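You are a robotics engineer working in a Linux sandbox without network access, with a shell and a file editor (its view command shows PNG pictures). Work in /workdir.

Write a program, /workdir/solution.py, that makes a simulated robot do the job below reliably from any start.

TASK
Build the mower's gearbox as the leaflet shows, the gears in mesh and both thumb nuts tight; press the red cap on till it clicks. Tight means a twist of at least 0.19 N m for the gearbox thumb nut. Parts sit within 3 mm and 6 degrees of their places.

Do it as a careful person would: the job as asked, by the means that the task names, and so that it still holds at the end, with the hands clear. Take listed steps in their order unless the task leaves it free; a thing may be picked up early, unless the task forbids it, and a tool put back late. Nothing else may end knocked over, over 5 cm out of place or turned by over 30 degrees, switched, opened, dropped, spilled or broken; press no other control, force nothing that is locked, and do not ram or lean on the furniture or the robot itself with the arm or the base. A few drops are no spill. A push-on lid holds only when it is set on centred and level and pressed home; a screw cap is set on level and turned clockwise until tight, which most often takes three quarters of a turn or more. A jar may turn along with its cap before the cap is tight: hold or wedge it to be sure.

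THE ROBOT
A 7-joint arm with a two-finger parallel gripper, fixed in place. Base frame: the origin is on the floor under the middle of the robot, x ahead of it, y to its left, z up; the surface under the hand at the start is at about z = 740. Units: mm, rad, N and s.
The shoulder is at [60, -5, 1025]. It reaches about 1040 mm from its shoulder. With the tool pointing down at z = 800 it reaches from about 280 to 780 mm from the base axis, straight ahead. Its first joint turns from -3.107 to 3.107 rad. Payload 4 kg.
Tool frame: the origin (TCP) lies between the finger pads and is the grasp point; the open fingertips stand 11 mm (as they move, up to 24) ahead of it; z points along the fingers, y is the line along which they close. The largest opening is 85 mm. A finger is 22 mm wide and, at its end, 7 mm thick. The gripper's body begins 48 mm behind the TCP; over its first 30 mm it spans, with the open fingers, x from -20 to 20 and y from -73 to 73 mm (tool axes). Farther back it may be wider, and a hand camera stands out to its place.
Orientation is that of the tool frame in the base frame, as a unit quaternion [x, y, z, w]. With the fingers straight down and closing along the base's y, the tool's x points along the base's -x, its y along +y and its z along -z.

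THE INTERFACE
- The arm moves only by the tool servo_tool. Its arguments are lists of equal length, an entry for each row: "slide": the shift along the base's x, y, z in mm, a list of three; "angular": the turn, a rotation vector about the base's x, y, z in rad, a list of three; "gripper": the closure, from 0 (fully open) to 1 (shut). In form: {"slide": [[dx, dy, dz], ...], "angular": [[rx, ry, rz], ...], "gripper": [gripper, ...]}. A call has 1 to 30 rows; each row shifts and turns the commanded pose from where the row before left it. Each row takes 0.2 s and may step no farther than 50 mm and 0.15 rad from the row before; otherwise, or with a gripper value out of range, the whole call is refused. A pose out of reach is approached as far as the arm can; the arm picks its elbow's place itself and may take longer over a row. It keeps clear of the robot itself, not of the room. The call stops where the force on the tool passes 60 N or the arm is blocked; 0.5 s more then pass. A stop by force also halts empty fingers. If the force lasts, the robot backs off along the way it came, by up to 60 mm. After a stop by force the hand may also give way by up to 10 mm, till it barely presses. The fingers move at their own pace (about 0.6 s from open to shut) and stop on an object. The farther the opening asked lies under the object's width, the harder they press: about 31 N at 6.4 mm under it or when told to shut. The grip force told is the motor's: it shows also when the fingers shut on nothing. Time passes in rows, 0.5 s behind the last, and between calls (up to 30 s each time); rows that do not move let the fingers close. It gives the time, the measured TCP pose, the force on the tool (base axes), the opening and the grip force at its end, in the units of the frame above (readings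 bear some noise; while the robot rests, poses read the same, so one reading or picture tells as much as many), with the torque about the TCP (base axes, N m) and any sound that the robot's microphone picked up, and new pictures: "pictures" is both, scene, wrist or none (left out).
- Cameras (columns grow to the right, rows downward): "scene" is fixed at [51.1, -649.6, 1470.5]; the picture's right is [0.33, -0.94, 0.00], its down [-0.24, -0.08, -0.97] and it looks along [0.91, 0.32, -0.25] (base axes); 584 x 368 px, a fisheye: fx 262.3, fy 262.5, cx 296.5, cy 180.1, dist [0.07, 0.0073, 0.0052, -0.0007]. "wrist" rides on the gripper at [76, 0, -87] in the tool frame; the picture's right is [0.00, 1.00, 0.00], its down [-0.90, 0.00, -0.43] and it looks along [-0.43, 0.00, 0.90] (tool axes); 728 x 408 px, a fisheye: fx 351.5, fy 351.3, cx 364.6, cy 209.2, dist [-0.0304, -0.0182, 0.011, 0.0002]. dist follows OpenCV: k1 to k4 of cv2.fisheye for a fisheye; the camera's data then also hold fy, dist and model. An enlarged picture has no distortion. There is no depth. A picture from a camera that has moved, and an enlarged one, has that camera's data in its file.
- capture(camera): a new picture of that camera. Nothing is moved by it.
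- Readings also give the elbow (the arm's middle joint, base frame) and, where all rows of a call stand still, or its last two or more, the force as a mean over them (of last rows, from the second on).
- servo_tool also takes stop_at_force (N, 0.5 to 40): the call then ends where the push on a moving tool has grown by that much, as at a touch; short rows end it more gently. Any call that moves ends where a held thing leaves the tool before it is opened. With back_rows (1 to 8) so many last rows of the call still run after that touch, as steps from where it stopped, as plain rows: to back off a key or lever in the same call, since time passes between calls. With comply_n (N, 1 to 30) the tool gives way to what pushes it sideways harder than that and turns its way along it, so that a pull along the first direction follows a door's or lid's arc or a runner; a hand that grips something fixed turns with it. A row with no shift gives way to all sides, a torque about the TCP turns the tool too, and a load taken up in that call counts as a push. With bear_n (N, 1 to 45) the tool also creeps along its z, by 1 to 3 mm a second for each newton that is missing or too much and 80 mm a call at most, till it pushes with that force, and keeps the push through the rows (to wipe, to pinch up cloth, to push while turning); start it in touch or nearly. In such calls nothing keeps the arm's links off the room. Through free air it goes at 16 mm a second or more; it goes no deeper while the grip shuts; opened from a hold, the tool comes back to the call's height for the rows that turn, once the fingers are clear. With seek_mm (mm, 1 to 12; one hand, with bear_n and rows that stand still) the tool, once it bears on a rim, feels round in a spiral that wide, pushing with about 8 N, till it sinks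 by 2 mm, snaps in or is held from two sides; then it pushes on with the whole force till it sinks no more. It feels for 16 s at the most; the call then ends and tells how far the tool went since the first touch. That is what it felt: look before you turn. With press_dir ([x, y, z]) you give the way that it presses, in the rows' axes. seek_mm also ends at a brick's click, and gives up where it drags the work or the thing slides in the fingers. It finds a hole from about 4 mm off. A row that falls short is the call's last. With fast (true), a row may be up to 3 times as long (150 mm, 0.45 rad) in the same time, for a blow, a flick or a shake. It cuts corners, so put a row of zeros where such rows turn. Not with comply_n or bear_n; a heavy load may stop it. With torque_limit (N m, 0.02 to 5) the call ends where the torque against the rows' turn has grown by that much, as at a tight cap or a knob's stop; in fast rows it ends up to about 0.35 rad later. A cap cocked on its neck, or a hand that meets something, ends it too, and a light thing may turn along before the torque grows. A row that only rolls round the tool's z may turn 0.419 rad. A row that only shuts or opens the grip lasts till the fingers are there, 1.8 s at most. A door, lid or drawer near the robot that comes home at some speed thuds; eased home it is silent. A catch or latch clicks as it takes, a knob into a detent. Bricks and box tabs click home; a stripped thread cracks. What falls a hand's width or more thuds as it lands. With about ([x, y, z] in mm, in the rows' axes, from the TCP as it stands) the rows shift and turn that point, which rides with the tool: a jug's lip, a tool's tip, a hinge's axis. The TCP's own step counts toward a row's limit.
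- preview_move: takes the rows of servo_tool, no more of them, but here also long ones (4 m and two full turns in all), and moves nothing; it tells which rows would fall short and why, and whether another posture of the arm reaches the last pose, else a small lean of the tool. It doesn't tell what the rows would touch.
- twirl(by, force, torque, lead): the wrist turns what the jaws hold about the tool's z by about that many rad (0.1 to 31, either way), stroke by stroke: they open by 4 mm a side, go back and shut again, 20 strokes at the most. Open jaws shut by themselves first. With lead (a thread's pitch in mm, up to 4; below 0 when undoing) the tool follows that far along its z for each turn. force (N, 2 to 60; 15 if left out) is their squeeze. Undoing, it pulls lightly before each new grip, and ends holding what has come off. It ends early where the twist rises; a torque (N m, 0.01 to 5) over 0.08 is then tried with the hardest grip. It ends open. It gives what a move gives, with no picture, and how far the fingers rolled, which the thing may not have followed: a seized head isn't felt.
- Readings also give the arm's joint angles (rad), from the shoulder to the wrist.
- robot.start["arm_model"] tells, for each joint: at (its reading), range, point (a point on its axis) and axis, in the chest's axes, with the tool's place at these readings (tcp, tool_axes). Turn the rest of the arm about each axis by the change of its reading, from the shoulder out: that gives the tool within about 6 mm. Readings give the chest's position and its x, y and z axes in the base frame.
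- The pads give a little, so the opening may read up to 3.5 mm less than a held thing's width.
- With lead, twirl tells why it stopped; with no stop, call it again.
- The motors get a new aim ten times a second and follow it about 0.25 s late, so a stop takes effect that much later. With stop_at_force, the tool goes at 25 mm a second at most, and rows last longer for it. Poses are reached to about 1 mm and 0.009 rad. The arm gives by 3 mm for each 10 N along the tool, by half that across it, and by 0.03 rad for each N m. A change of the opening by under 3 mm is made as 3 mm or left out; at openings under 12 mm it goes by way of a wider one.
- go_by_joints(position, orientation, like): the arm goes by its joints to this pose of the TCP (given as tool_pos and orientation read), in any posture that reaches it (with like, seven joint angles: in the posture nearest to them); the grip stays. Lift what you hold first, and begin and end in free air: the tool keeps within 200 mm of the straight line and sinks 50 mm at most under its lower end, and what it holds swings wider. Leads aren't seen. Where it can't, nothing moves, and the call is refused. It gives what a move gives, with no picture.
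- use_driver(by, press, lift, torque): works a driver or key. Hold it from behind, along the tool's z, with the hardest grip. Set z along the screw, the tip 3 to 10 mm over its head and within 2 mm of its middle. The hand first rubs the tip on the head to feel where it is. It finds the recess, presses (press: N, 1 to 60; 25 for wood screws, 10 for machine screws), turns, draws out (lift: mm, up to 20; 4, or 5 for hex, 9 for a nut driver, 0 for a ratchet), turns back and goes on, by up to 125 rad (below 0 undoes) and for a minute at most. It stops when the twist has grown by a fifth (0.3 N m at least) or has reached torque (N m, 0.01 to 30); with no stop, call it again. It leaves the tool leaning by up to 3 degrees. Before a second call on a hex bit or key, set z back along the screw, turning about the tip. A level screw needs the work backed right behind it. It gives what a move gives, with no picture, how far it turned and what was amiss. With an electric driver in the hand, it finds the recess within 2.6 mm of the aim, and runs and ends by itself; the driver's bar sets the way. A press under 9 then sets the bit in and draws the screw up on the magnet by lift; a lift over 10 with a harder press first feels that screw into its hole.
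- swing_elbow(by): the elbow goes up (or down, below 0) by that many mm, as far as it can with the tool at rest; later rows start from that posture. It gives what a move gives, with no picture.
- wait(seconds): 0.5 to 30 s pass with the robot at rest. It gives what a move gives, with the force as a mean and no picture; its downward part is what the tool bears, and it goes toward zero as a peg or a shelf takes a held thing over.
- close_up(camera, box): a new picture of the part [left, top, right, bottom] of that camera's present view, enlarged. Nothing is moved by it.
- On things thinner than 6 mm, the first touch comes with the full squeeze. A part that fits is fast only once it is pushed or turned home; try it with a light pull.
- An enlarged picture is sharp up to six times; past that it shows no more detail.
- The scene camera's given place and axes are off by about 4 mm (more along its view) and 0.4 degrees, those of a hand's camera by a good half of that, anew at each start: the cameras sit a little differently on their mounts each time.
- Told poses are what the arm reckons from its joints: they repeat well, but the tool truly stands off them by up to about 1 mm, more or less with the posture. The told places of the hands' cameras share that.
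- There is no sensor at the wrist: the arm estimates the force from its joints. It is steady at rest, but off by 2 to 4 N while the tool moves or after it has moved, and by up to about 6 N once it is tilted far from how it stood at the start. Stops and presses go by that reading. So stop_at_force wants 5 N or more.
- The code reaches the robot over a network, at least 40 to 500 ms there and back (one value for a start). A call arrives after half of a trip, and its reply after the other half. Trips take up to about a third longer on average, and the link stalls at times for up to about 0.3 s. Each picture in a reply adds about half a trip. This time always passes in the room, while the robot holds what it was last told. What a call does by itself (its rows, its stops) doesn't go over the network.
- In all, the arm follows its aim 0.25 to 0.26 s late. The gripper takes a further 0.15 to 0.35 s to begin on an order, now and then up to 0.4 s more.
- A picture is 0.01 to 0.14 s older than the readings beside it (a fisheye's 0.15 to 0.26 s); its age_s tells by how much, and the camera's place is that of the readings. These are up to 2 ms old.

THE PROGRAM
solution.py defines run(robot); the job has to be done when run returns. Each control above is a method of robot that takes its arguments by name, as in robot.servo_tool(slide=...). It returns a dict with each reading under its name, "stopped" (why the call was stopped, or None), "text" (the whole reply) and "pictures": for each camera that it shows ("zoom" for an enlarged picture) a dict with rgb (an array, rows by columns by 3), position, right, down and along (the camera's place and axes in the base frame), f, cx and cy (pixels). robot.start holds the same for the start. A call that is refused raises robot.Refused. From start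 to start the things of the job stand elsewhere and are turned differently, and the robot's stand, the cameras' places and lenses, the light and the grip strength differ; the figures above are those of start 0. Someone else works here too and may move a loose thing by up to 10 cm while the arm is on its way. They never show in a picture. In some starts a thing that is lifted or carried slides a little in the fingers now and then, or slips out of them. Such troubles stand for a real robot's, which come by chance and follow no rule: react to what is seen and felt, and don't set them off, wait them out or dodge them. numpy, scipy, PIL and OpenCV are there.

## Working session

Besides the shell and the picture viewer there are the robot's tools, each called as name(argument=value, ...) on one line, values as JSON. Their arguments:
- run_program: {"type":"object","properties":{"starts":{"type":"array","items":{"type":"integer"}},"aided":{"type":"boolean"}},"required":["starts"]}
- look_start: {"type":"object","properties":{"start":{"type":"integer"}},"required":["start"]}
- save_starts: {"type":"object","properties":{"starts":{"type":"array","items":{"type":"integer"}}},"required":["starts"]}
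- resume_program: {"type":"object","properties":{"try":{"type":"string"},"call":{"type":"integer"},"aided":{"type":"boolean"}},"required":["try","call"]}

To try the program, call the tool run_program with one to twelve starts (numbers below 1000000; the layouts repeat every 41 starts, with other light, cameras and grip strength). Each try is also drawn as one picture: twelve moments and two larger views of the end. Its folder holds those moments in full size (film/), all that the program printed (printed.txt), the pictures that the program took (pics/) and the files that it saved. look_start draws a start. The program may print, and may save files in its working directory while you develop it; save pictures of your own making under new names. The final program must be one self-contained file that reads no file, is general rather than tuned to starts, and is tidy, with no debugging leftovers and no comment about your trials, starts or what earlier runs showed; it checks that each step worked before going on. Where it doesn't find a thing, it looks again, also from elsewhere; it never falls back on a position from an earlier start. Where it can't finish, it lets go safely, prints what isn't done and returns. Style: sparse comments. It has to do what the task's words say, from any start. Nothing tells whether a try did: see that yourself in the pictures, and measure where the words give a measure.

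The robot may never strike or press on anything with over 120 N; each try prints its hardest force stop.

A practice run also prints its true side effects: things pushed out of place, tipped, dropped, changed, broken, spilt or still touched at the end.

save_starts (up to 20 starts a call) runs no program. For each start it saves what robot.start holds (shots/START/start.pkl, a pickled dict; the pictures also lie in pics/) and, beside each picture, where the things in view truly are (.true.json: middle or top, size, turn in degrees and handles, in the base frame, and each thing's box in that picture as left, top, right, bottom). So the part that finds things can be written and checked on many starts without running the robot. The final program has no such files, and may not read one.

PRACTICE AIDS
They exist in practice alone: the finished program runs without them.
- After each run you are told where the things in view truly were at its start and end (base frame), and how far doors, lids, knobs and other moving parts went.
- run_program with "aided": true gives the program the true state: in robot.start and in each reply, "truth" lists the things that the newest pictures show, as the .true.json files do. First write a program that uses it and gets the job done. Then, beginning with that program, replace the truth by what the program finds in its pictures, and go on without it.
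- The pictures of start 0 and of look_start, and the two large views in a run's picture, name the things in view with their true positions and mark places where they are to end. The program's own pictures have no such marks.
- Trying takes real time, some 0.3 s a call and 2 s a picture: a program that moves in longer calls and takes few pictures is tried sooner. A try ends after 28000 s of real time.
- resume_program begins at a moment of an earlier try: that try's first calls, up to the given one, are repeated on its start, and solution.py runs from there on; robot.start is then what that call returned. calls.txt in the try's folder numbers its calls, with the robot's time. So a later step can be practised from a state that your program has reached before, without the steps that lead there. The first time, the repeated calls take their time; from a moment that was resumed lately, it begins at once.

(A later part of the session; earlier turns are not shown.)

```bash
cd /workdir && cat dev/src/10_geom.py dev/src/20_shape.py dev/src/22_fixtures.py
```

```text
"""Builds the mower gearbox as its leaflet shows, guided by the hand camera."""
import re
from contextlib import suppress
from functools import cached_property, lru_cache

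import cv2
import numpy as np
from scipy.spatial.transform import Rotation

PI = np.pi
EX, EY, UP = np.eye(3)
BENCH_Z, PLATE_Z, FLOOR_Z, RIM_Z = 740.0, 748.0, 770.0, 826.0


class Failed(Exception):
    """A step did not work."""


# ---------------------------------------------------------------- geometry

def vec(*values):
    return np.array(values, float)


def unit(v):
    return v / (np.linalg.norm(v, axis=-1, keepdims=True) + 1e-12)


def wrap(angle, period=2 * PI):
    return (angle + period / 2) % period - period / 2


def turn(rotvec):
    return cv2.Rodrigues(np.asarray(rotvec, float))[0]


def rotvec_of(R):
    return Rotation.from_matrix(R).as_rotvec()


def heading(v):
    return np.arctan2(v[1], v[0])


def polar(radius, angle, z=0.0):
    return np.stack(np.broadcast_arrays(radius * np.cos(angle), radius * np.sin(angle), z), -1)


def grid(*axes):
    return np.stack(np.meshgrid(*axes, indexing="ij"), -1).reshape(-1, len(axes)).astype(float)


def span(half, step):
    n = int(round(half / step))
    return np.arange(-n, n + 1) * step


class Pose:
    def __init__(self, p=(0, 0, 0), R=None):
        self.p = np.array(p, float)
        self.R = np.eye(3) if R is None else R

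    @staticmethod
    def flat(x, y, z, yaw=0.0):
        return Pose((x, y, z), turn(UP * yaw))

    def __call__(self, points):
        return np.asarray(points, float) @ self.R.T + self.p

    def __matmul__(self, other):
        return Pose(self(other.p), self.R @ other.R)

    @property
    def inv(self):
        return Pose(-self.R.T @ self.p, self.R.T)

    @property
    def axis(self):
        return self.R[:, 2]

    @property
    def yaw(self):
        return heading(self.R[:, 0])

    def moved(self, shift):
        return Pose(self.p + shift, self.R)

    def turned(self, rotvec, about):
        R = turn(rotvec)
        return Pose(about + R @ (self.p - about), R @ self.R)


def raised(pose, z, spin=0.0):
    """The upright pose brought to a height and turned about its axis."""
    return pose.moved(UP * (z - pose.p[2])) @ Pose.flat(0, 0, 0, spin)


def ring(centre, radius, step):
    angle = np.linspace(0, 2 * PI, int(np.clip(2 * PI * radius / step, 10, 96)), endpoint=False)
    return polar(radius, angle) + centre, polar(1.0, angle + PI / 2)


def polyline(corners, step):
    points, tangents = [], []
    for a, b in zip(corners[:-1], corners[1:]):
        n = max(1, int(np.linalg.norm(b - a) / step))
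        points.append(a + (b - a) * ((np.arange(n) + 0.5) / n)[:, None])
        tangents.append(np.tile(unit(b - a), (n, 1)))
    return np.vstack(points), np.vstack(tangents)


def join(pieces):
    return tuple(np.concatenate(column) for column in zip(*pieces))


def rounded_box(x0, x1, y0, y1, radius, facets=6):
    middles = [(x1 - radius, y1 - radius), (x0 + radius, y1 - radius), (x0 + radius, y0 + radius), (x1 - radius, y0 + radius)]
    return np.vstack([polar(radius, (k + np.linspace(0, 1, facets + 1)) * PI / 2)[:, :2] + middle
                      for k, middle in enumerate(middles)])


def rectangle(x0, x1, y0, y1):
    return np.array([(x0, y0), (x1, y0), (x1, y1), (x0, y1)], float)


def circle(x, y, radius):
    return polar(radius, np.arange(24) * PI / 12)[:, :2] + (x, y)


def level(outline, z):
    return np.c_[outline, np.full(len(outline), z)]


def loop(outline, z):
    return level(np.vstack([outline, outline[:1]]), z)


def prism(outline, z0, z1):
    return np.vstack([level(outline, z0), level(outline, z1)])


def fill(image, points, value):
    hull = cv2.convexHull(np.round(np.clip(points, -2e4, 2e4) * 8).astype(np.int32))
    cv2.fillConvexPoly(image, hull, value, shift=3)


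def disc(radius):
    return cv2.getStructuringElement(cv2.MORPH_ELLIPSE, (2 * int(round(radius)) + 1,) * 2)


class HeightMap:
    def __init__(self, blocks, low, high, cell, ground):
        self.low, self.cell = np.array(low[:2], float), cell
        self.z = np.full(((np.array(high[:2]) - self.low) / cell + 1).astype(int)[::-1], ground, np.float32)
        for block in sorted(blocks, key=lambda b: b[:, 2].max()):
            fill(self.z, (block[:, :2] - self.low) / cell, float(block[:, 2].max()))

    def at(self, points, z=None):
        cells = np.round((points[..., :2] - self.low) / self.cell).astype(int)
        cells = np.clip(cells, 0, np.array(self.z.shape[::-1]) - 1)
        return (self.z if z is None else z)[cells[..., 1], cells[..., 0]]

    def clears(self, points, shifts):
        """Which shifts leave all the points above the heights."""
        moved = points + shifts[:, None]
        return (moved[..., 2] > self.at(moved)).all(1)

    def grown(self, margin):
        return cv2.dilate(self.z, disc(margin / self.cell))

# ---------------------------------------------------------------- part models

COLOURS = ("brass", "orange", "red", "cream", "black", "steel", "green", "wood", "bench")


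class Solid:
    clarity = 1.0  # how much of its outline shows in a good picture; polish and teeth lower it

    def marks(self, eye):
        return *self.edges(eye, self.size / 24), *self.skin(eye, self.size / 18)

    def hides(self, points, eye):
        """Which points the solid hides from the eye, all in its own axes."""
        way = unit(eye - points)
        middle = np.sum((self.centre - points) * way, 1)
        near = np.maximum(middle - self.size / 2, self.slack)
        far = np.minimum(middle + self.size / 2, np.linalg.norm(eye - points, axis=1))
        steps = near[:, None] + np.maximum(far - near, 0)[:, None] * np.linspace(0, 1, 48) ** 2
        return self.holds(points[:, None] + way[:, None] * steps[..., None]).any(1)


class Shape(Solid):
    """A turned part. The outline runs out along the bottom, up and back in along the top;
    each corner is (radius, height, colour of the next face[, "hex"])."""
    slack = 0.25

    def __init__(self, outline, teeth=(), clarity=1.0):
        self.clarity = clarity
        self.rz = np.array([c[:2] for c in outline], float)
        self.colours = [c[2] for c in outline]
        self.hexagonal = [len(c) > 3 for c in outline]
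        self.teeth = teeth
        self.height = self.rz[:, 1].max()
        self.radius = max([self.rz[:, 0].max()] + [t[2] for t in teeth])
        self.size = np.hypot(self.height, 2 * self.radius)
        self.centre = vec(0, 0, self.height / 2)
        self.run = np.roll(self.rz, -1, 0) - self.rz
        self.normal = unit(self.run[:, ::-1] * (1, -1))
        section = np.zeros((int(self.height * 10) + 3, int(self.radius * 10) + 3), np.uint8)
        cv2.fillPoly(section, [np.round((self.rz * 10 + (0, 1)) * 8).astype(np.int32)], 1, shift=3)
        for _, root, tip, z0, z1 in teeth:
            section[int(z0 * 10) + 5:int(z1 * 10) - 20, int(root * 10) - 3:int(tip * 10) - 20] = 1
        self.section = section.astype(bool)

    def holds(self, q):
        rows = np.clip(np.round(q[..., 2] * 10 + 1).astype(int), 0, self.section.shape[0] - 1)
        cols = np.minimum(np.round(np.hypot(q[..., 0], q[..., 1]) * 10).astype(int), self.section.shape[1] - 1)
        return self.section[rows, cols]

    @cached_property
    def blocks(self):
        """Convex pieces that make up the envelope."""
        levels = np.unique(np.round(np.r_[self.hull[:, 1], np.arange(0, self.height, 14)]))
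        pieces = []
        for z0, z1 in zip(levels[:-1], levels[1:]):
            radius = self.width_at(z0 + 0.45, z1 - 0.55) / 2
            if pieces and abs(pieces[-1][0] - radius) < 0.8 and z1 - pieces[-1][1] < 17:
                radius, z0 = max(radius, pieces[-1][0]), pieces.pop()[1]
            pieces.append((radius, z0, z1))
        return [prism(circle(0, 0, radius), z0, z1) for radius, z0, z1 in pieces]

    @cached_property
    def kernel(self):
        """Points a little way inside the envelope."""
        return np.vstack([polar(self.width_at(z, z) / 2 - 2.5, np.arange(6) * PI / 3, z)
                          for z in np.linspace(2.5, self.height - 2.5, int(self.height / 10) + 2)])

    def edges(self, eye, step):
        """Points and tangents of the round edges and silhouettes that show from the eye."""
        pieces = []
        for i, (r, z) in enumerate(self.rz):
            if r == 0:
                continue
            if not self.hexagonal[i]:
                P, T = ring(UP * z, r, step)
                out = unit(self.normal[i] + self.normal[i - 1])
                pieces.append((P, T, np.cross(T, UP) * out[0] + UP * out[1]))
            (dr, dz), (nr, nz) = self.run[i], self.normal[i]
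            if dz > 2 and not (self.hexagonal[i] and self.hexagonal[(i + 1) % len(self.rz)]):
                cosine = (r * nr - nz * (eye[2] - z)) / (nr * np.hypot(*eye[:2]) + 1e-9)
                for side in (-1, 1) if abs(cosine) < 0.95 else ():
                    a = heading(eye) + side * np.arccos(cosine)
                    P, T = polyline(np.array([polar(r, a, z), polar(r + dr, a, z + dz)]), step)
                    pieces.append((P, T, np.tile(polar(nr, a, nz), (len(P), 1))))
        P, T, out = join(pieces)
        show = ~self.hides(P + 0.2 * out, eye)
        return P[show], T[show]

    def skin(self, eye, step):
        """Surface points that show from the eye, with their colours."""
        pieces = []
        for (r, z), (dr, dz), (nr, nz), colour in zip(self.rz, self.run, self.normal, self.colours):
            length = np.hypot(dr, dz)
            if colour is None or length < 2:
                continue
            n = max(1, int(length / step))
            for t in (np.arange(n) + 0.5) / n:
                P, T = ring(UP * (z + t * dz), r + t * dr, step)
                out = np.cross(T, UP) * nr + UP * nz
                facing = np.sum(out * unit(eye - P), 1) > 0.3
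                pieces.append((P[facing] + 0.15 * out[facing], np.full(facing.sum(), COLOURS.index(colour))))
        P, colour = join(pieces)
        show = ~self.hides(P, eye)
        return P[show], colour[show]

    @lru_cache(maxsize=4096)
    def stock_marks(self, slope, nearness):
        eye, step = turn(EY * slope * 0.05)[:, 2] * 1.2 ** nearness + self.centre, max(self.size / 24, 2.0)
        return *self.edges(eye, step), *self.skin(eye, 1.3 * step)

    def marks(self, eye):
        """Sparse edges and skin, for scoring many poses."""
        way = eye - self.centre
        P, T, S, colour = self.stock_marks(round(np.arccos(unit(way)[2]) / 0.05), round(np.log(np.linalg.norm(way)) / np.log(1.2)))
        R = turn(UP * -heading(way))
        return P @ R, T @ R, S @ R, colour

    def tooth_edges(self, which):
        count, root, tip, _, z = self.teeth[which]
        flank = np.array([(root + 0.8, 1.9, z - 2.5), (tip - 3.2, 1.7, z - 2.5), (tip - 0.2, 0.6, z - 2.5)])
        ridge = np.array([(root + 0.5, 0, z), (tip - 1.2, 0, z)])
        P, T = join([polyline(line, 1.0) for line in (flank, flank * (1, -1, 1), ridge)])
        spins = [turn(UP * 2 * PI * k / count) for k in range(count)]
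        return join([(P @ R.T, T @ R.T) for R in spins])

    def hex_edges(self):
        rings = [(r, z) for (r, z), flag in zip(self.rz, self.hexagonal) if flag]
        r, z = max(rings, key=lambda c: (round(c[0], 1), c[1]))
        corners = polar(r / np.cos(PI / 6), np.arange(7) * PI / 3, z)
        return join([polyline(corners, 0.5)] + [polyline(np.array([c, c - 6 * UP]), 1.0) for c in corners[:6]])

    @cached_property
    def hull(self):
        """(radius, height) corners of the envelope, teeth included."""
        return np.vstack([self.rz] + [[(t[2], t[3]), (t[2], t[4])] for t in self.teeth])

    def width_at(self, z0, z1):
        rows = self.section[max(int(z0 * 10) + 1, 1):int(z1 * 10) + 2]
        radius = np.flatnonzero(rows.any(0)).max(initial=0) / 10
        return 2 * max([radius] + [t[2] for t in self.teeth if t[3] < z1 and t[4] > z0])

    def lowest(self, tilt):
        """Height of the lowest point over the origin, with the axis so far from upright."""
        return np.min(self.hull[:, 1] * np.cos(tilt) - self.hull[:, 0] * np.sin(tilt))

    def resting(self, x, y, z, tilt=0.0, yaw=0.0):
        R = turn(UP * yaw) @ turn(EY * tilt)
        foot = R @ self.centre * (1, 1, 0)
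        return Pose(vec(x, y, z - self.lowest(tilt)) - foot, R)


def sleeve(colour, height):
    return Shape([(7.53, 0, colour), (10.47, 0, colour), (10.95, 0.5, colour), (10.95, height - 0.5, colour),
                  (10.47, height, colour), (7.53, height, colour), (6.22, height - 1.3, None), (6.22, 1.3, colour)])


def pin(colour, radius, height, bevel, clarity):
    return Shape([(0, 0, colour), (radius - bevel, 0, colour), (radius, bevel, colour),
                  (radius, height - bevel, colour), (radius - bevel, height, colour), (0, height, None)], (), clarity)


SHAPES = {
    "bushing": Shape([(7.0, 0, "brass"), (9.0, 0, "brass"), (9.92, 1, "brass"), (9.92, 14, "brass"),
                      (13.94, 14, "brass"), (13.94, 21.5, "brass"), (13.5, 22, "brass"), (7.67, 22, "brass"),
                      (6.17, 20.5, None), (6.17, 0.8, "brass")]),
    "dowel pin": pin("black", 4, 28, 1.2, 1.0),
    "plain shaft": pin("steel", 6, 80, 1.8, 0.72),
    "output shaft": Shape([(0, 0, "steel"), (4.5, 0, "steel"), (5.95, 1.5, "steel"), (5.95, 22.3, "black"),
                           (10.43, 22.3, "black"), (10.43, 48.5, "black"), (7, 48.5, "steel", "hex"),
                           (7, 66, "steel", "hex"), (5.95, 68.5, "steel", "hex"), (5.95, 68.6, "steel"),
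                           (6, 78.1, "steel"), (4.24, 80, "steel"), (0, 80, None)]),
    "input shaft": Shape([(0, 0, "steel"), (4.5, 0, "steel"), (5.95, 1.5, "steel"), (5.95, 22, "steel"),
                          (14.05, 22, None), (14.05, 33.8, "steel"), (5.95, 33.8, "steel"), (5.95, 81.5, "steel"),
                          (4.75, 81.5, "steel", "hex"), (4.75, 96.6, "steel", "hex"), (3.53, 99, "steel", "hex"),
                          (3.53, 99.1, "steel"), (3.53, 107, "steel"), (2.5, 108, "steel"), (0, 108, None)],
                         teeth=[(12, 14.25, 20.7, 22, 33.8)], clarity=0.7),
    "short spacer": sleeve("cream", 9),
    "long spacer": sleeve("orange", 22),
    "double gear": Shape([(7.45, 0, "steel"), (38.1, 0, None), (38.1, 10, "steel"), (14.2, 10, None),
                          (14.2, 24, "steel"), (7.45, 24, "steel"), (6.2, 22.7, None), (6.2, 1.3, "steel")],
                         teeth=[(28, 38.25, 44.7, 0, 10), (12, 14.25, 20.7, 10, 24)], clarity=0.78),
    "bronze gear": Shape([(7.3, 0, "brass", "hex"), (37.9, 0, None), (37.9, 10, "brass"), (14.95, 10, "brass"),
                          (14.95, 18.2, "brass"), (14.2, 19, "brass"), (7.3, 19, None, "hex")],
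                         teeth=[(28, 38.25, 44.7, 0, 10)], clarity=0.85),
    "thumb nut": Shape([(5.35, 0, "brass"), (8.47, 0, "brass"), (8.96, 0.5, "brass"), (8.96, 20, "black"),
                        (12.7, 20, "black"), (12.7, 30.9, "black"), (11.65, 32, "black"), (0, 32, None),
                        (0, 18, None), (4.27, 18, None), (4.27, 1.1, "brass")], clarity=0.85),
    "pulley": Shape([(5, 0, "black", "hex"), (28, 0, None), (28, 1.55, "black"), (20, 7, "black"),
                     (28, 12.45, None), (27.95, 14, "black"), (12.2, 14, "steel"), (12.2, 17, "steel"),
                     (11.37, 17.8, "steel"), (5, 17.8, None, "hex")]),
    "red cap": Shape([(3.6, 0, "red"), (9.9, 0, "red"), (9.9, 9, "red"), (9.5, 9, "red"), (9.5, 12.5, "red"),
                      (0, 12.5, None), (0, 9, None), (3.6, 9, None)]),
}


class Fixture(Solid):
    """A larger thing: convex blocks, edge lines, round edges (x, y, z, radius) and coloured lines."""
    slack = 0.0
    teeth = ()

    def __init__(self, blocks, lines, rounds=(), stripes=()):
        self.blocks, self.lines, self.rounds, self.stripes = blocks, lines, rounds, stripes
        low, high = np.vstack(blocks).min(0), np.vstack(blocks).max(0)
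        self.centre, self.size = (low + high) / 2, np.linalg.norm(high - low)
        self.relief = HeightMap(blocks, low - 3, high + 3, 1.0, -1e3)
        self.core = cv2.erode(self.relief.z, np.ones((3, 3), np.uint8))
        self.bottom = low[2]

    def holds(self, q):
        return (q[..., 2] < self.relief.at(q, self.core) - 0.6) & (q[..., 2] > self.bottom)

    @lru_cache(maxsize=None)
    def all_edges(self, step):
        return join([polyline(line, step) for line in self.lines]
                    + [ring(vec(x, y, z), radius, step / 2) for x, y, z, radius in self.rounds])

    def edges(self, eye, step):
        P, T = self.all_edges(max(round(step), 1))
        show = ~self.hides(P, eye)
        return P[show], T[show]

    def skin(self, eye, step):
        pieces = [(polyline(line, step)[0], COLOURS.index(colour)) for colour, line in self.stripes]
        P, colour = join([(P, np.full(len(P), colour)) for P, colour in pieces])
        show = ~self.hides(P, eye)
        return P[show], colour[show]


AXLES = (0.0, 60.0, 120.0, 180.0)
STUDS = (-47.0, 247.0)
DOWELS = ((40.0, -60.9), (195.0, 60.9))
STUD_Z = 840.0


def housing_model():
    outer, inner = rounded_box(-39, 239, -56.1, 56.1, 32), rounded_box(-33.9, 233.9, -50.95, 50.95, 27)
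    plate = rounded_box(-72, 272, -74, 74, 6)
    walls = [prism(np.vstack([outer[[k - 1, k]], inner[[k - 1, k]]]), PLATE_Z, RIM_Z) for k in range(len(outer))]
    blocks = [prism(plate, BENCH_Z, PLATE_Z), prism(outer, PLATE_Z, FLOOR_Z)]
    blocks += [prism(rectangle(u - 1.5, u + 1.5, -59.3, -55), PLATE_Z, 820) for u in (80, 114, 148, 182)]
    blocks += [prism(circle(*at, 9.7), PLATE_Z, RIM_Z) for at in DOWELS]
    blocks += [prism(circle(u, 0, r), PLATE_Z, z) for u in STUDS for r, z in ((12, RIM_Z), (4, STUD_Z))]
    blocks += [prism(circle(u, v, 8), PLATE_Z, PLATE_Z + 7) for u in (-58, 258) for v in (-60, 60)]
    rounds = [(u, 0, FLOOR_Z, r) for u, r in zip(AXLES, (11.45, 7.4, 7.4, 11.45))]
    rounds += [(*at, RIM_Z, r) for at in DOWELS for r in (4.03, 9.7)] + [(u, 0, RIM_Z, 12) for u in STUDS]
    return Fixture(walls + blocks, [loop(outer, RIM_Z), loop(inner, RIM_Z), loop(plate, PLATE_Z - 0.5)], rounds,
                   [("steel", loop((outer + inner) / 2, RIM_Z)), ("steel", loop(rectangle(-15, 215, -25, 25), FLOOR_Z))])


def cover_model():
    outline = np.array([(-60, 0), (-58.5, 6), (-30, 45.8), (-22.5, 52), (-13, 55.5), (195, 71), (200, 69.5), (230, 46),
                        (258.3, 6.3), (260, 0), (258.3, -6.3), (230, -46), (222.7, -51.7), (213, -55.5), (39.5, -71),
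                        (-15, -55), (-22.7, -51.8), (-30, -45.8), (-58.5, -6)])
    handle = rectangle(84, 96, -35, 35)
    rounds = [(u, 0, 5, 6.45) for u in AXLES] + [(u, 0, 5, 4.56) for u in STUDS] + [(*at, 5, 4.2) for at in DOWELS]
    return Fixture([prism(outline, 0, 5), prism(handle, 5, 24)], [loop(outline, 5), loop(rectangle(85, 95, -34, 34), 24)], rounds,
                   [("green", loop((outline - (100, 0)) * (0.86, 0.7) + (100, 0), 5))])


RACK = ((0, 0), (42, 0))
RACK_TOP, RACK_DEPTH = 24.0, 16.0


def rack_model():
    outline = rectangle(-16, 188, -68, 24)
    rounds = [(x, 0, RACK_TOP, 6.3) for x in (0, 42, 98, 158)] + [(x, -48, RACK_TOP, 4.1) for x in (20, 70)]
    return Fixture([prism(outline, 0, RACK_TOP)], [loop(outline, RACK_TOP)], rounds,
                   [("wood", loop(rectangle(-8, 180, -60, 16), RACK_TOP))])


def leaflet_model():
    width, lean, height = 210.0, 152.0, 262.0

    def frame(margin):
        k = margin / np.hypot(lean, height)
        return np.array([(x * (width - margin), t * lean, t * height) for x, t in ((-1, 1), (-1, k), (1, k), (1, 1))])

    strips = [np.vstack([grid((-width, width), (y,), (0, y / lean * height)) for y in (y0, y0 + lean / 19)])
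              for y0 in np.arange(19) * lean / 19]
    stand = prism(rectangle(-width - 10, width + 10, 45, 200), 0, 6)
    model = Fixture(strips + [stand], [frame(0)], (), [("steel", frame(5)), ("bench", frame(0)[1:3] - 6 * EY)])
    model.core = model.core - 25
    return model


MODELS = {**SHAPES, "housing": housing_model(), "cover": cover_model(), "rack": rack_model(), "leaflet": leaflet_model()}


FLAT = vec(8, 8, 0.02, 2e-4, 2e-4, 0.3)
LYING = vec(6, 6, 0.5, 0.03, 0.03, 0.3)
FREE = vec(6, 6, 4, 0.2, 0.2, 0.3)


class Thing:
    def __init__(self, kind, pose, trust=1.0):
        self.kind, self.model, self.pose, self.trust = kind, MODELS[kind], pose, trust
        self.inspected = False
        self.examined_as, self.misses = set(), []

    @property
    def centre(self):
        return self.pose(self.model.centre)

    @property
    def tilt(self):
        return np.arccos(np.clip(self.pose.axis[2], -1, 1))

    @property
    def freedom(self):
        """How freely its pose may be fitted: a part that lies may rest on something."""
        return FLAT if abs(self.pose.axis[2]) > 0.99 else LYING

    @property
    def blocks(self):
        return [self.pose(block) for block in self.model.blocks]

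    def hides(self, points, eye):
        way, gap = unit(eye - points), self.centre - points
        near = np.linalg.norm(np.cross(gap, way), axis=1) < self.model.size / 2
        if near.any():
            near[near] = self.model.hides(self.pose.inv(points[near]), self.pose.inv(eye))
        return near
```

```bash
cd /workdir && cat dev/src/25_hand.py dev/src/30_view.py
```

```text
# ---------------------------------------------------------------- the hand

DOWN = np.diag([1.0, -1.0, -1.0])
LENS = vec(76, 0, -87)
SIGHT = unit(vec(-0.43, 0, 0.903))
FREE_SIGHT = 0.25  # a line of sight that passes well clear of the fingers, in rad from the tool's z
FULL_OPENING = 85.0


def facing(yaw, pitch=0.0):
    """Fingers down with the camera on the yaw side; pitch lifts the camera's side."""
    return turn(UP * yaw) @ DOWN @ turn(EY * pitch)


def fingertip(opening):
    """How far the fingertips stand ahead of the TCP."""
    return np.sqrt(57.5 ** 2 - (opening / 2 - 5.7) ** 2) - 33.0


def finger_plates(opening):
    """One half of the gripper as (half width in x, outline in y and z)."""
    y, z = opening / 2, fingertip(opening)
    swing = 0.7 - np.arcsin((y - 5.7) / 57.5)
    ky, kz, _ = vec(30.6, -83.5, 0) + turn(UP * swing) @ vec(31.5, -3.7, 0)
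    return [(8.0, [(y + 7, z - 6.5), (y + 13, z - 8), (y + 14.5, z - 40), (y + 7, z - 40)]),
            (11.0, [(y, z), (y + 7, z), (y + 7, z - 38), (y, z - 38)]),
            (13.5, [(y + 2, z - 40), (y + 14, z - 39), (y + 29, z - 46), (y + 31.5, z - 51), (ky + 6, kz + 1),
                    (ky + 3, kz - 6), (25, -85)]),
            (19.5, [(y + 2, z - 41), (y + 12, z - 40), (y + 14, z - 46), (20, -80), (7, -80)]),
            (20.0, [(0, -49), (18, -49), (43, -75), (43, -92), (0, -92)])]


def box_skin(x0, x1, y0, y1, z0, z1, step):
    limits = np.array([(x0, x1), (y0, y1), (z0, z1)], float)
    P = grid(*[np.linspace(a, b, int((b - a) / step) + 2) for a, b in limits])
    return P[(P[:, :, None] == limits).any((1, 2))]


BODY = np.vstack([box_skin(-60, -33, -19, 19, -125, -75, 8), box_skin(57, 105, -19, 19, -120, -76, 8),
                  box_skin(30, 89, -53, 53, -168, -135, 10), ring(UP * -87, 30, 7)[0]]
                 + [ring(UP * z, 43 if z > -200 else 52, 8)[0] for z in (-90, -110, -140, -180, *range(-210, -380, -30))])


@lru_cache(maxsize=None)
def hand_points(opening):
    half = []
    for width, outline in finger_plates(opening):
        corners = np.array([(0, y, z) for y, z in outline + outline[:1]], float)
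        edge = np.vstack([corners, polyline(corners, 4.0)[0]])
        half += [edge + EX * x for x in np.linspace(-width, width, int(width / 3) + 2)]
    half = np.vstack(half)
    return np.vstack([half, half * (1, -1, 1), BODY])


@lru_cache(maxsize=None)
def hand_widths(opening):
    table = np.zeros((260, 170), np.float32)
    for width, outline in finger_plates(opening):
        cv2.fillPoly(table, [np.round((np.array(outline) + (0, 100)) * 2).astype(np.int32)], width + 1)
    return cv2.dilate(table, np.ones((5, 5), np.uint8), anchor=(4, 2))


def hand_hides(points, opening):
    """Which points, given in the tool's axes, the gripper hides from its camera."""
    ray = points - LENS
    run = np.maximum(-ray[:, :1], 1e-3)
    xs = np.linspace(-20, 20, 21)
    share = (LENS[0] - xs) / run
    rows = np.clip((LENS[2] + ray[:, 2:] * share + 100) * 2, 0, 259).astype(int)
    cols = np.minimum(np.abs(ray[:, 1:2]) * share * 2, 169).astype(int)
    return ((hand_widths(round(opening))[rows, cols] > np.abs(xs)) & (share < 1)).any(1)

# ---------------------------------------------------------------- pictures

TONES = np.log(np.arange(256, dtype=np.float32) + 14)


def sample(image, uv):
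    uv = uv.astype(np.float32)
    return cv2.remap(image, uv[..., 0], uv[..., 1], cv2.INTER_LINEAR, borderMode=cv2.BORDER_REPLICATE)


def ramp(x, low, high):
    return np.clip((x - low) / (high - low), 0, 1)


class Camera:
    """What is learnt of the hand camera: how it sits on its mount, its colour cast and how blue it sees the bench."""

    def __init__(self):
        self.mount(np.zeros(6))
        self.cast = np.zeros(2, np.float32)
        self.bench = 0.4

    def mount(self, error):
        self.error, self.correction = error, Pose(error[:3], turn(error[3:]))


class View:
    def __init__(self, picture, camera, tool, opening):
        self.rgb = np.ascontiguousarray(picture["rgb"], np.uint8)
        self.camera, self.tool, self.opening = camera, tool, opening
        u, _, vt = np.linalg.svd(np.array([picture[k] for k in ("right", "down", "along")], float).T)
        self.told = Pose(picture["position"], u @ vt)
        self.f = picture["f"]
        self.middle = vec(picture["cx"], picture["cy"])
        self.rows, self.cols = self.rgb.shape[:2]
        self.fields = {}

    @property
    def pose(self):
        return self.told @ self.camera.correction

    @property
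    def eye(self):
        return self.pose.p

    def project(self, points):
        pose = self.pose
        q = (points - pose.p) @ pose.R
        return q[..., :2] / np.maximum(q[..., 2:], 1.0) * self.f + self.middle

    def on_plane(self, uv, z):
        pose = self.pose
        q = (np.asarray(uv, float) - self.middle) / self.f
        rays = np.concatenate([q, np.ones_like(q[..., :1])], -1) @ pose.R.T
        return pose.p + rays * ((z - pose.p[2]) / np.minimum(rays[..., 2:], -1e-3))

    def scale(self, point):
        """Pixels to a millimetre at this point."""
        return self.f / max((point - self.eye) @ self.pose.axis, 1.0)

    def inside(self, uv, margin=2):
        return ((uv >= margin) & (uv < (self.cols - 1 - margin, self.rows - 1 - margin))).all(-1)

    def pixels(self, uv, stride=1):
        """Indices into the picture, or into one of so many times coarser pixels."""
        cols, rows = self.cols // stride, self.rows // stride
        u, v = np.moveaxis(((uv + 0.5) / stride).astype(np.int32), -1, 0)
        return np.clip(v, 0, rows - 1) * cols + np.clip(u, 0, cols - 1)

    def trace(self, P, T):
        """Picture positions and unit normals of edge points."""
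        uv = self.project(P)
        along = unit(self.project(P + 0.05 * T) - uv)
        return uv, along[..., ::-1] * (1, -1)

    @property
    def tone(self):
        return cv2.LUT(self.rgb, TONES)

    @property
    def halved(self):
        smooth = cv2.GaussianBlur(self.rgb.astype(np.float32), (0, 0), 0.8)
        return cv2.resize(smooth, (self.cols // 2, self.rows // 2), interpolation=cv2.INTER_AREA).reshape(-1, 3)

    def hues(self):
        """Blueness, greenness and log brightness of each pixel of the halved picture."""
        r, g, b = np.log(self.halved + 6).T
        return b - r - self.camera.cast[0], g - (r + b) / 2 - self.camera.cast[1], (r + g + b) / 3

    @cached_property
    def likeness(self):
        """How much each pixel of the halved picture looks like each of the colours."""
        blue, green, light = self.hues()

        def band(x, low, high, soft):
            return ramp(x, low - soft, low) * ramp(-x, -high - soft, -high)

        bench = band(blue / self.camera.bench, 0.62, 2, 0.2) * band(green, -0.1, 0.14, 0.08)
        light = light - (np.median(light[bench > 0.9]) if np.mean(bench > 0.9) > 0.03 else np.percentile(light, 60))
        grey = band(blue / self.camera.bench, -0.6, 0.5, 0.35) * band(green, -0.12, 0.12, 0.1)
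        glare = 0.8 * (self.halved[:, 0] > 238)
        maps = {"brass": np.maximum(band(blue, -3, -0.7, 0.35) * band(green + 0.25 * blue, -0.13, 0.3, 0.1), glare),
                "orange": band(blue, -3, -0.7, 0.35) * band(green + 0.1 * blue, -0.36, -0.04, 0.1),
                "red": band(blue, -3, -0.6, 0.35) * band(green, -3, -0.38, 0.15),
                "cream": band(blue, -0.45, 0.05, 0.12) * (0.3 + 0.7 * band(light, 0.2, 3, 0.4)),
                "black": np.maximum(band(blue, -0.3, 0.45, 0.2) * band(light, -5, -0.55, 0.35), 0.6 * grey),
                "steel": grey, "bench": bench,
                "green": band(green, 0.22, 2, 0.1) * band(blue, -0.3, 1, 0.2),
                "wood": band(blue, -1.1, -0.45, 0.15) * band(green, 0, 0.22, 0.08)}
        return np.stack([(255 * maps[colour]).astype(np.uint8) for colour in COLOURS], 1)

    def shows(self, points, others=()):
        """Which points are in the picture, and hidden neither by the gripper nor by the other things."""
        show = self.inside(self.project(points)) & ~hand_hides(self.tool.inv(points), self.opening)
        for thing in others:
            if show.any():
                show[show] = ~thing.hides(points[show], self.eye)
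        return show

    def silhouette(self, blocks, grow=0):
        mask = np.zeros((self.rows, self.cols), np.uint8)
        for block in blocks:
            depth = (block - self.eye)[:, None] @ self.told.axis - 20
            ahead, behind = block[depth[:, 0] > 0], block[depth[:, 0] <= 0]
            if len(ahead):
                share = depth[depth > 0, None] / (depth[depth > 0, None] - depth[depth <= 0])
                cut = ahead[:, None] + share[..., None] * (behind - ahead[:, None])
                fill(mask, self.project(np.vstack([ahead, *cut])), 1)
        return cv2.dilate(mask, disc(grow)) > 0

    @cached_property
    def foreground(self):
        """Pixels that show neither the bench nor the gripper."""
        light = self.tone.mean(2)
        contrast = np.abs(cv2.GaussianBlur(light, (0, 0), 1.0) - cv2.GaussianBlur(light, (0, 0), 5.0))
        bench = cv2.resize(self.likeness[:, COLOURS.index("bench")].reshape(self.rows // 2, -1), light.shape[::-1])
        other = (bench < 100) | (contrast > 0.14)
        plates = [self.tool([(x, side * y, z) for x in (-width, width) for y, z in outline])
                  for width, outline in finger_plates(self.opening) for side in (-1, 1)]
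        return other & ~self.silhouette(plates, 0.022 * self.f)

    def field(self, pixels, blur):
        """Edge direction at these pixels as a doubled-angle vector, of unit length where the edge is clear."""
        blur = 2 ** (round(2 * np.log2(max(blur, 1))) / 2)
        if blur not in self.fields:
            smooth = cv2.GaussianBlur(self.tone, (0, 0), blur)
            gx, gy = (cv2.Sobel(smooth, cv2.CV_32F, *d, scale=blur / 8) for d in ((1, 0), (0, 1)))
            xx, yy, xy = (gx * gx).sum(2), (gy * gy).sum(2), (gx * gy).sum(2)
            doubled = np.dstack([xx - yy, 2 * xy]) / (xx + yy + 0.05 ** 2)[..., None]
            self.fields[blur] = np.round(127 * doubled).astype(np.int8).reshape(-1, 2)
        return self.fields[blur].take(pixels, 0) * np.float32(1 / 127)

    def agreement(self, P, T, blur):
        """How well the picture's edges run along these edge points, from -1 to 1 for each."""
        uv, n = self.trace(P, T)
        doubled = self.field(self.pixels(uv), blur)
        value = doubled[..., 0] * (n[..., 0] ** 2 - n[..., 1] ** 2) + doubled[..., 1] * 2 * n[..., 0] * n[..., 1]
        return value * self.inside(uv)

    def snap(self, uv, normal, reach):
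        """Distance along each normal to the edge next to it, and that edge's weight."""
        stride = max(1.0, reach / 8)
        steps = span(reach + 2 * stride, stride / 2)
        along = normal[:, ::-1] * (1, -1)
        line, tone = uv[:, None] + normal[:, None] * steps[:, None], self.tone
        profile = sum(sample(tone, line + along[:, None] * side * stride) for side in (-2, -1, 0, 1, 2)) / 5
        profile = cv2.GaussianBlur(profile, (9, 1), 1.5)
        slope = np.linalg.norm(profile[:, 2:] - profile[:, :-2], axis=2)
        before, here, after = slope[:, :-2], slope[:, 1:-1], slope[:, 2:]
        strength = here / (here + 0.06)
        merit = strength * ((here >= before) & (here > after)) * np.exp(-0.5 * (steps[2:-2] / (0.7 * reach)) ** 2)
        best = np.arange(len(uv)), merit.argmax(1)
        fine = 0.5 * (before - after)[best] / np.minimum((before - 2 * here + after)[best], -1e-6)
        weight = strength[best] * (merit[best] > 0) * (here[best] > 0.015) * self.inside(uv, reach)
        return steps[2:-2][best[1]] + np.clip(fine, -1, 1) * stride / 2, weight


def fit(views, edges, place, start, spread, reaches):
    """Fits parameters so that a model's edges lie on the pictures' edges.

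    place(x) gives the model's pose, edges(view, pose) its visible points and tangents;
    spread is the parameters' prior deviation, reaches the search widths in pixels."""
    start, spread = np.array(start, float), np.array(spread, float)
    x = start.copy()
    support = 0.0
    for reach in reaches:
        pose, matches = place(x), []
        for view in views:
            P, T = edges(view, pose)
            if len(P):
                uv, normal = view.trace(pose(P), T @ pose.R.T)
                offset, weight = view.snap(uv, normal, reach)
                matches.append((view, P, normal, np.sum(uv * normal, 1) + offset, weight))
        if not matches:
            break
        weight = np.concatenate([m[4] for m in matches])

        def misfit(values):
            at = place(values)
            return np.concatenate([np.sum(v.project(at(P)) * n, 1) - aim for v, P, n, aim, _ in matches])

        error = misfit(x)
        J = np.stack([misfit(x + d) - error for d in np.diag(spread * 1e-3)], 1) * 1e3
        step, width = np.zeros(len(x)), max(0.3 * reach, 0.8)
        for _ in range(5):
            w = weight / (1 + ((error + J @ step) / width) ** 2) ** 2 / (3 * width) ** 2
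            step = -np.linalg.solve(J.T @ (J * w[:, None]) + np.eye(len(x)), J.T @ (w * error) + (x - start) / spread)
        x += step * spread
        support = np.mean((np.abs(error + J @ step) < 1.5 * width) * np.minimum(2 * weight, 1))
    place(x)
    return x, support


def match(views, model, pose, shifts, coarse, others=()):
    """Scores from 0 to 1 for the model at the pose moved by each shift, and the share of it that is in sight."""
    sums, counts, whole = np.zeros((2, len(shifts))), np.zeros((2, 1)), 0
    moves = (shifts - shifts.mean(0)).astype(np.float32)
    pose = pose.moved(shifts.mean(0))
    for view in views:
        if not view.inside(view.project(pose(model.centre)), -model.size / 3 * view.scale(pose.p + model.centre)):
            continue
        camera = view.pose
        P, T, S, colour = model.marks(pose.inv(camera.p))
        whole = max(whole, len(P))
        points = pose(np.vstack([P, S]))
        show = view.shows(points, others)
        q = ((points[show] - camera.p) @ camera.R).astype(np.float32) + (moves @ camera.R.astype(np.float32))[:, None]
        uv = q[..., :2] * (np.float32(view.f) / np.maximum(q[..., 2:], 1)) + view.middle.astype(np.float32)
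        inside, n = view.inside(uv), show[:len(P)].sum()
        _, normal = view.trace(points[show][:n], T[show[:len(P)]] @ pose.R.T)
        doubled = np.c_[normal[:, 0] ** 2 - normal[:, 1] ** 2, 2 * normal[:, 0] * normal[:, 1]].astype(np.float32)
        field = view.field(view.pixels(uv[:, :n]), 0.5 * coarse * view.scale(pose(model.centre)))
        sums[0] += np.einsum("ijk,jk,ij->i", field, doubled, inside[:, :n])
        sums[1] += np.sum(view.likeness[view.pixels(uv[:, n:], 2), colour[show[len(P):]]] * inside[:, n:], 1) / 255
        counts += [[n], [show.sum() - n]]
    edges, colours = sums / (counts + [[0.1 * whole + 1], [1]])
    return np.maximum(edges, 0) * (0.3 + 0.7 * colours) / model.clarity, counts[0, 0] / max(whole, 1)


def visible_edges(model, others=(), step=None):
    def edges(view, pose):
        P, T = model.edges(pose.inv(view.eye), step or max(model.size / 90, 0.8))
        show = view.shows(pose(P), others)
        return P[show], T[show]
    return edges


def refine(views, model, pose, spread, reach, others=()):
    """The pose fitted to the pictures from up to reach mm away; spread is in mm and rad, in the base's axes."""
    centre = pose(model.centre)
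    pixels = reach * max(view.scale(centre) for view in views)
    reaches = np.geomspace(max(pixels, 3.0), 2.0, 4 + (pixels > 12) + (pixels > 24))

    def place(x):
        return pose.turned(x[3:], centre).moved(x[:3])

    return place(fit(views, visible_edges(model, others), place, np.zeros(6), spread, reaches)[0])


def score(views, model, pose, others=()):
    coarse = max(0.8, min(np.linalg.norm(view.eye - pose(model.centre)) for view in views) / 280)
    value, in_sight = match(views, model, pose, np.zeros((1, 3)), coarse, others)
    return value[0], in_sight


def search(views, model, poses, shifts, coarse, others=(), spread=FLAT, tries=3, ground=None):
    """The best (score, pose) among the poses, each moved by each shift and the likeliest ones refined."""
    rough = []
    for pose in poses:
        free = shifts[ground.clears(pose(model.kernel), shifts)] if ground else shifts
        if len(free):
            values, _ = match(views, model, pose, free, coarse, others)
            rough.append((values.max(), pose.moved(free[values.argmax()])))
    rough.sort(key=lambda r: -r[0])
    fine = [refine(views, model, pose, spread, 1.5 * coarse, others) for value, pose in rough[:tries] if value > 0.08]
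    return max([(score(views, model, pose, others)[0], pose) for pose in fine], key=lambda r: r[0], default=(0.0, poses[0]))


def phase(views, thing, lines, count, others=()):
    """The turn about a part's axis at which its teeth or flats fit the pictures best, and how clearly they do."""
    angles = np.arange(48) * 2 * PI / count / 48
    values = np.zeros(len(angles))
    for view in views:
        blur = 0.3 * view.scale(thing.centre)
        for k, angle in enumerate(angles):
            pose = thing.pose @ Pose.flat(0, 0, 0, angle)
            P, T = pose(lines[0]), lines[1] @ pose.R.T
            show = view.shows(P, others) & ~thing.hides(P + 0.6 * unit(view.eye - P), view.eye)
            values[k] += view.agreement(P[show], T[show], blur).sum() / (show.sum() + 10) / len(views)
    values = sum(np.roll(values, k) * w for k, w in zip(range(-2, 3), (1, 2, 3, 2, 1))) / 9
    return angles[values.argmax()], values.max() - np.median(values)


def patch(half, step):
    return grid(span(half, step), span(half, step), (0,))


def spun(model, x, y, z, yaws):
    """A fixture's poses with its middle over (x, y)."""
    return [Pose.flat(x, y, z, yaw).moved(-turn(UP * yaw) @ model.centre * (1, 1, 0)) for yaw in yaws]
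```

```bash
cd /workdir && cat dev/src/50_arm.py dev/src/55_motion.py
```

```text
# ---------------------------------------------------------------- the arm

UPPER_ARM, FOREARM, WRIST_BACK = 420.8, 314.3, 310.0
FAST, SLOW = 45.0, 12.0


class Arm:
    def __init__(self, robot):
        self.robot = robot
        self.reading = robot.start
        self.shoulder = (np.array(robot.start["chest position"]) + robot.start["arm_model"]["point"][0]) * (1, 1, 0)
        self.shoulder[2] = robot.start["chest position"][2]
        self.lens = robot.start["pictures"]["wrist"]
        self.lens_at = self.pose.inv(self.lens["position"])
        self.camera = Camera()
        self.closure = 0.0
        self.at_rest = True
        self.clicked = False

    @property
    def pose(self):
        return Pose(self.reading["tool_pos"], Rotation.from_quat(self.reading["orientation"]).as_matrix())

    @property
    def opening(self):
        return float(np.clip(self.reading["grip_width"], 0, FULL_OPENING))

    @property
    def force(self):
        return np.array(self.reading["wrist_force"])

    def azimuth(self, point):
        return heading(point - self.shoulder)

    def wrist(self, pose):
        return pose.p - WRIST_BACK * pose.axis - self.shoulder

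    def joints(self, pose):
        """The elbow-up posture for a pose."""
        w = self.wrist(pose)
        d = np.clip(np.linalg.norm(w), 120, UPPER_ARM + FOREARM - 0.1)
        lift = np.arctan2(np.hypot(*w[:2]), w[2]) - np.arccos((UPPER_ARM ** 2 + d ** 2 - FOREARM ** 2) / (2 * UPPER_ARM * d))
        elbow = np.arccos((d ** 2 - UPPER_ARM ** 2 - FOREARM ** 2) / (2 * UPPER_ARM * FOREARM))
        M = (turn(UP * heading(w)) @ turn(EY * (lift + elbow))).T @ pose.R
        return vec(heading(w), lift, 0, elbow, -heading(M[:, 2]), np.arccos(np.clip(M[2, 2], -1, 1)),
                   np.arctan2(M[2, 1], M[2, 0]))

    def ease(self, pose):
        """From 1 well inside the joints' ranges down to 0 at their ends, and below that beyond them."""
        q = self.joints(pose)
        return min(1.0, (729 - np.linalg.norm(self.wrist(pose))) / 40, (q[1] - 0.03) / 0.15, (2.47 - q[3]) / 0.2,
                   (1.5 - abs(q[4])) / 0.6, (q[5] - 0.2) / 0.3, (1.98 - q[5]) / 0.15, (2.7 - abs(q[6])) / 0.3)

    def within_reach(self, pose):
        """The pose, shifted towards or away from the robot as far as the arm needs."""
        outward = unit(self.wrist(pose) * (1, 1, 0))
        for _ in range(90):
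            q = self.joints(pose)
            if np.linalg.norm(self.wrist(pose)) > 728 or q[5] > 1.98:
                pose = pose.moved(-4 * outward)
            elif q[1] < 0.06 or q[3] > 2.47:
                pose = pose.moved(4 * outward)
            else:
                break
        return pose

    def swing(self, start, end):
        """Poses from start to end round the robot, rolling the way that the last joint allows."""
        def split(pose):
            w = self.wrist(pose)
            R = turn(UP * -heading(w)) @ pose.R
            tilt = unit(np.cross(-UP, R[:, 2])) * np.arccos(np.clip(-R[2, 2], -1, 1))
            roll, last = heading((turn(-tilt) @ R)[:, 0]), self.joints(pose)[6]
            return vec(np.hypot(*w[:2]), heading(w), w[2], last + wrap(roll - last), *tilt)

        a, b = split(start), split(end)
        change = np.abs(b - a)
        length = np.linalg.norm(change[:3] * (1, max(a[0], b[0]), 1)) + WRIST_BACK * np.linalg.norm(change[4:])
        poses = []
        for s in np.linspace(a, b, int(max(length / 40, (change[1] + change[3]) / 0.13)) + 2)[1:]:
            R = turn(UP * s[1]) @ turn(s[4:]) @ facing(s[3])
            poses.append(Pose(self.shoulder + polar(*s[:3]) + WRIST_BACK * R[:, 2], R))
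        return poses

    def call(self, control, **arguments):
        self.reading = getattr(self.robot, control)(**arguments)
        self.at_rest = control == "wait"
        self.clicked |= any(sound in str(self.reading.get("heard")) for sound in ("click", "snap"))
        if control == "twirl":
            self.closure = 1 - self.opening / FULL_OPENING
        return self.reading["stopped"]

    def rows(self, rows, **options):
        """Runs (shift, turn) rows; gives the reason if they were stopped."""
        for first in range(0, len(rows), 30):
            part = rows[first:first + 30]
            stopped = self.call("servo_tool", slide=[np.asarray(r[0], float).tolist() for r in part],
                                angular=[np.asarray(r[1], float).tolist() for r in part],
                                gripper=[self.closure] * len(part), **options)
            if stopped:
                return stopped
        return None

    @staticmethod
    def stretch(shift=(0, 0, 0), spin=(0, 0, 0), step=SLOW, swivel=0.14):
        shift, spin = np.array(shift, float), np.array(spin, float)
        n = int(max(np.linalg.norm(shift) / step, np.linalg.norm(spin) / swivel)) + 1
        return [(shift / n, spin / n)] * n

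    def follow(self, legs, rest=0, **options):
        """Goes through (pose, step length) legs."""
        rows, last = [], self.pose
        for pose, step in legs:
            rows += self.stretch(pose.p - last.p, rotvec_of(pose.R @ last.R.T), step)
            last = pose
        stopped = self.rows(rows + self.stretch() * rest, **options)
        self.at_rest = rest > 0 and not stopped
        return stopped

    def go(self, pose, step=SLOW, **options):
        return self.follow([(pose, step)], **options)

    def shift(self, shift, step=SLOW, **options):
        return self.rows(self.stretch(shift, step=step), **options)

    def bear_down(self, force, **options):
        return self.rows(self.stretch() * 8, bear_n=force, press_dir=[0, 0, -1], **options)

    def set_opening(self, opening):
        closure = float(np.clip(1 - opening / FULL_OPENING, 0, 1))
        if closure != self.closure:
            self.closure = closure
            self.at_rest = not self.rows(self.stretch() * 3)

    def is_at(self, pose, tolerance):
        return (np.linalg.norm(self.pose.p - pose.p) < tolerance
                and np.linalg.norm(rotvec_of(self.pose.R @ pose.R.T)) < 0.06)

    def viewpoint(self, target, distance, yaw, pitch):
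        R = facing(yaw, pitch)
        return Pose(target - R @ (LENS + turn(EY * -FREE_SIGHT)[:, 2] * distance), R)

    def look(self, target, radius):
        """An enlarged picture of what lies within the radius of the target."""
        if not self.at_rest:
            self.call("wait", seconds=0.5)
        tool = self.pose
        x, y, z = (tool.inv(target) - LENS) @ np.array([EY, np.cross(SIGHT, EY), SIGHT]).T
        angle = np.arctan2(np.hypot(x, y), z)
        bent = angle * np.polyval([*self.lens["dist"][::-1], 1], angle ** 2)
        middle = unit(vec(x, y)) * bent * self.lens["f"] + (self.lens["cx"], self.lens["cy"])
        size = vec(*self.lens["rgb"].shape[1::-1])
        half = np.clip(np.arctan2(radius, np.linalg.norm((x, y, z))) * self.lens["f"], 50, size / 2)
        middle = np.clip(middle, half, size - half)
        box = np.round([*(middle - half), *(middle + half)]).astype(int).tolist()
        picture = self.robot.close_up(camera="wrist", box=box)["pictures"]["zoom"]
        return View({**picture, "position": tool(self.lens_at)}, self.camera, tool, self.opening)

SIDES = vec(0, 0.8, -0.8, 1.6, -1.6, 2.3, -2.3)
SAFE_Z = 1060.0


class Clearance:
    """Tells how far points stay from the things round a place."""
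    MARGINS = (1.0, 2.0, 4.0, 7.0, 11.0)

    def __init__(self, blocks, centre, half=330):
        self.map = HeightMap(blocks, centre - half, centre + half, 1.0, BENCH_Z)
        self.levels = [np.round(10 * self.map.grown(margin) + 9).astype(np.int16) for margin in self.MARGINS]

    def __call__(self, points):
        kept = 0.0
        for margin, heights in zip(self.MARGINS, self.levels):
            if (self.map.at(points, heights) > 10 * points[:, 2]).any():
                break
            kept = margin
        return kept

    def blocks_sight(self, eye, target):
        """1 if the target is hidden from the eye, 0.5 if the line of sight grazes something, else 0."""
        ray = target + np.linspace(0.04, 1, 50)[:, None] * (eye - target)
        grazes = (self.map.at(ray, self.levels[-1]) > 10 * ray[:, 2]) & (ray[:, 2] > target[2] + 25)
        return max((self.map.at(ray) > ray[:, 2]).any(), 0.5 * grazes.any())


class Pilot:
    """Moves the hand over the things on the bench."""

    def __init__(self, arm, obstacles):
        self.arm, self.obstacles = arm, obstacles

    def rise(self, pose, height):
        heights = np.linspace(pose.p[2], height, int(max(height - pose.p[2], 0) / 30) + 2)[1:]
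        return [self.arm.within_reach(pose.moved(UP * max(z - pose.p[2], 0))) for z in heights]

    def untwist(self):
        """Brings the arm back to its elbow-up posture; tells whether the hand had to leave its place for that."""
        arm = self.arm
        if abs(arm.reading["joint angles"][2]) > 0.25:
            arm.call("swing_elbow", by=150)
        if np.abs(arm.joints(arm.pose) - arm.reading["joint angles"]).max() < 0.9:
            return False
        arm.follow([(pose, FAST) for pose in self.rise(arm.pose, SAFE_Z)])
        roll = arm.joints(arm.pose)[6]
        pose = arm.within_reach(arm.pose @ Pose.flat(0, 0, 0, np.clip(roll, -2.4, 2.4) - roll))
        with suppress(arm.robot.Refused):
            arm.call("go_by_joints", position=pose.p.tolist(), orientation=Rotation.from_matrix(pose.R).as_quat().tolist(),
                     like=arm.joints(pose).tolist())
        return True

    def route(self, target, opening, load):
        """The lowest clear way to the target: the poses up and across, and those down."""
        arm, start = self.arm, self.arm.pose
        room = HeightMap(self.obstacles(), arm.shoulder - 1400, arm.shoulder + 1400, 4.0, BENCH_Z)
        tops = room.grown(20) + 18
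        openings = np.linspace(arm.opening, opening, int(abs(opening - arm.opening) / 30) + 2)
        points = np.vstack([hand_points(round(width))[::3] for width in openings] + [load])

        def plumb(pose):
            return any(np.linalg.norm((pose.p - end.p)[:2]) < 3 and np.allclose(pose.R, end.R, atol=0.02) for end in (start, target))

        def intrusion(pose):
            P = pose(points)
            return max(0.0, np.max(room.at(P, tops) - P[:, 2]))

        routes = []
        for height in np.arange(min(start.p[2], target.p[2]), max(1130, start.p[2] + 1), 35):
            up, down = self.rise(start, height), self.rise(target, height)
            across = arm.swing(up[-1], down[-1])
            checked = [pose for pose in up + across + down if not plumb(pose)] + down[-1:] * int(np.ptp(openings) > 2)
            routes.append((sum(map(intrusion, checked)), up + across, down[::-1] + [target]))
            if routes[-1][0] == 0:
                break
        return min(routes, key=lambda route: route[0])[1:]

    def travel(self, target, opening=None, load=np.zeros((0, 3))):
        """Goes up, across and down to the target, and sets the opening before it goes down.
        load holds points of what is carried, in the tool's axes."""
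        arm = self.arm
        self.untwist()
        for _ in range(3):
            across, down = self.route(target, arm.opening if opening is None else opening, load)
            stopped = arm.follow([(pose, FAST) for pose in across])
            if not stopped and not self.untwist() and arm.is_at(across[-1], 15):
                if opening is not None:
                    arm.set_opening(opening)
                stopped = arm.follow([(pose, SLOW if pose.p[2] < target.p[2] + 35 else 2 * SLOW) for pose in down], rest=2)
                if not stopped and arm.is_at(target, 8):
                    return
            if stopped:
                break
        raise Failed(f"the hand did not get through ({stopped or 'out of reach'})")

    def view_from(self, target, distance, radius, yaws=None, slant=0.0, lowest=0.0, without=None):
        """Looks at the target from about that far, slanted so much from straight above."""
        arm = self.arm
        clearance = Clearance(self.obstacles(), target)
        screen = Clearance(self.obstacles(without), target) if without else None
        if yaws is None:
            yaws = arm.azimuth(target) + SIDES
        options = []
        for k, yaw in enumerate(yaws):
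            for extra in (0, 0.15, -0.15, 0.3, -0.3, 0.45, 0.6, 0.8):
                for farther in (1, 1.25, 1.6, 2.2, 3):
                    pose = arm.viewpoint(target, distance * farther, yaw, FREE_SIGHT - slant + extra)
                    if arm.ease(pose) > 0.15 and pose.p[2] > lowest:
                        hidden = 1.5 * screen.blocks_sight(pose(LENS), target) if screen else 0
                        options.append((abs(extra) + 0.02 * k + farther + hidden, pose))
        for _, pose in sorted(options, key=lambda option: option[0]):
            if clearance(pose(hand_points(FULL_OPENING)) - 20 * UP) > 10:
                self.travel(pose, FULL_OPENING)
                return arm.look(target, radius)
        raise Failed("no place to look from")
```

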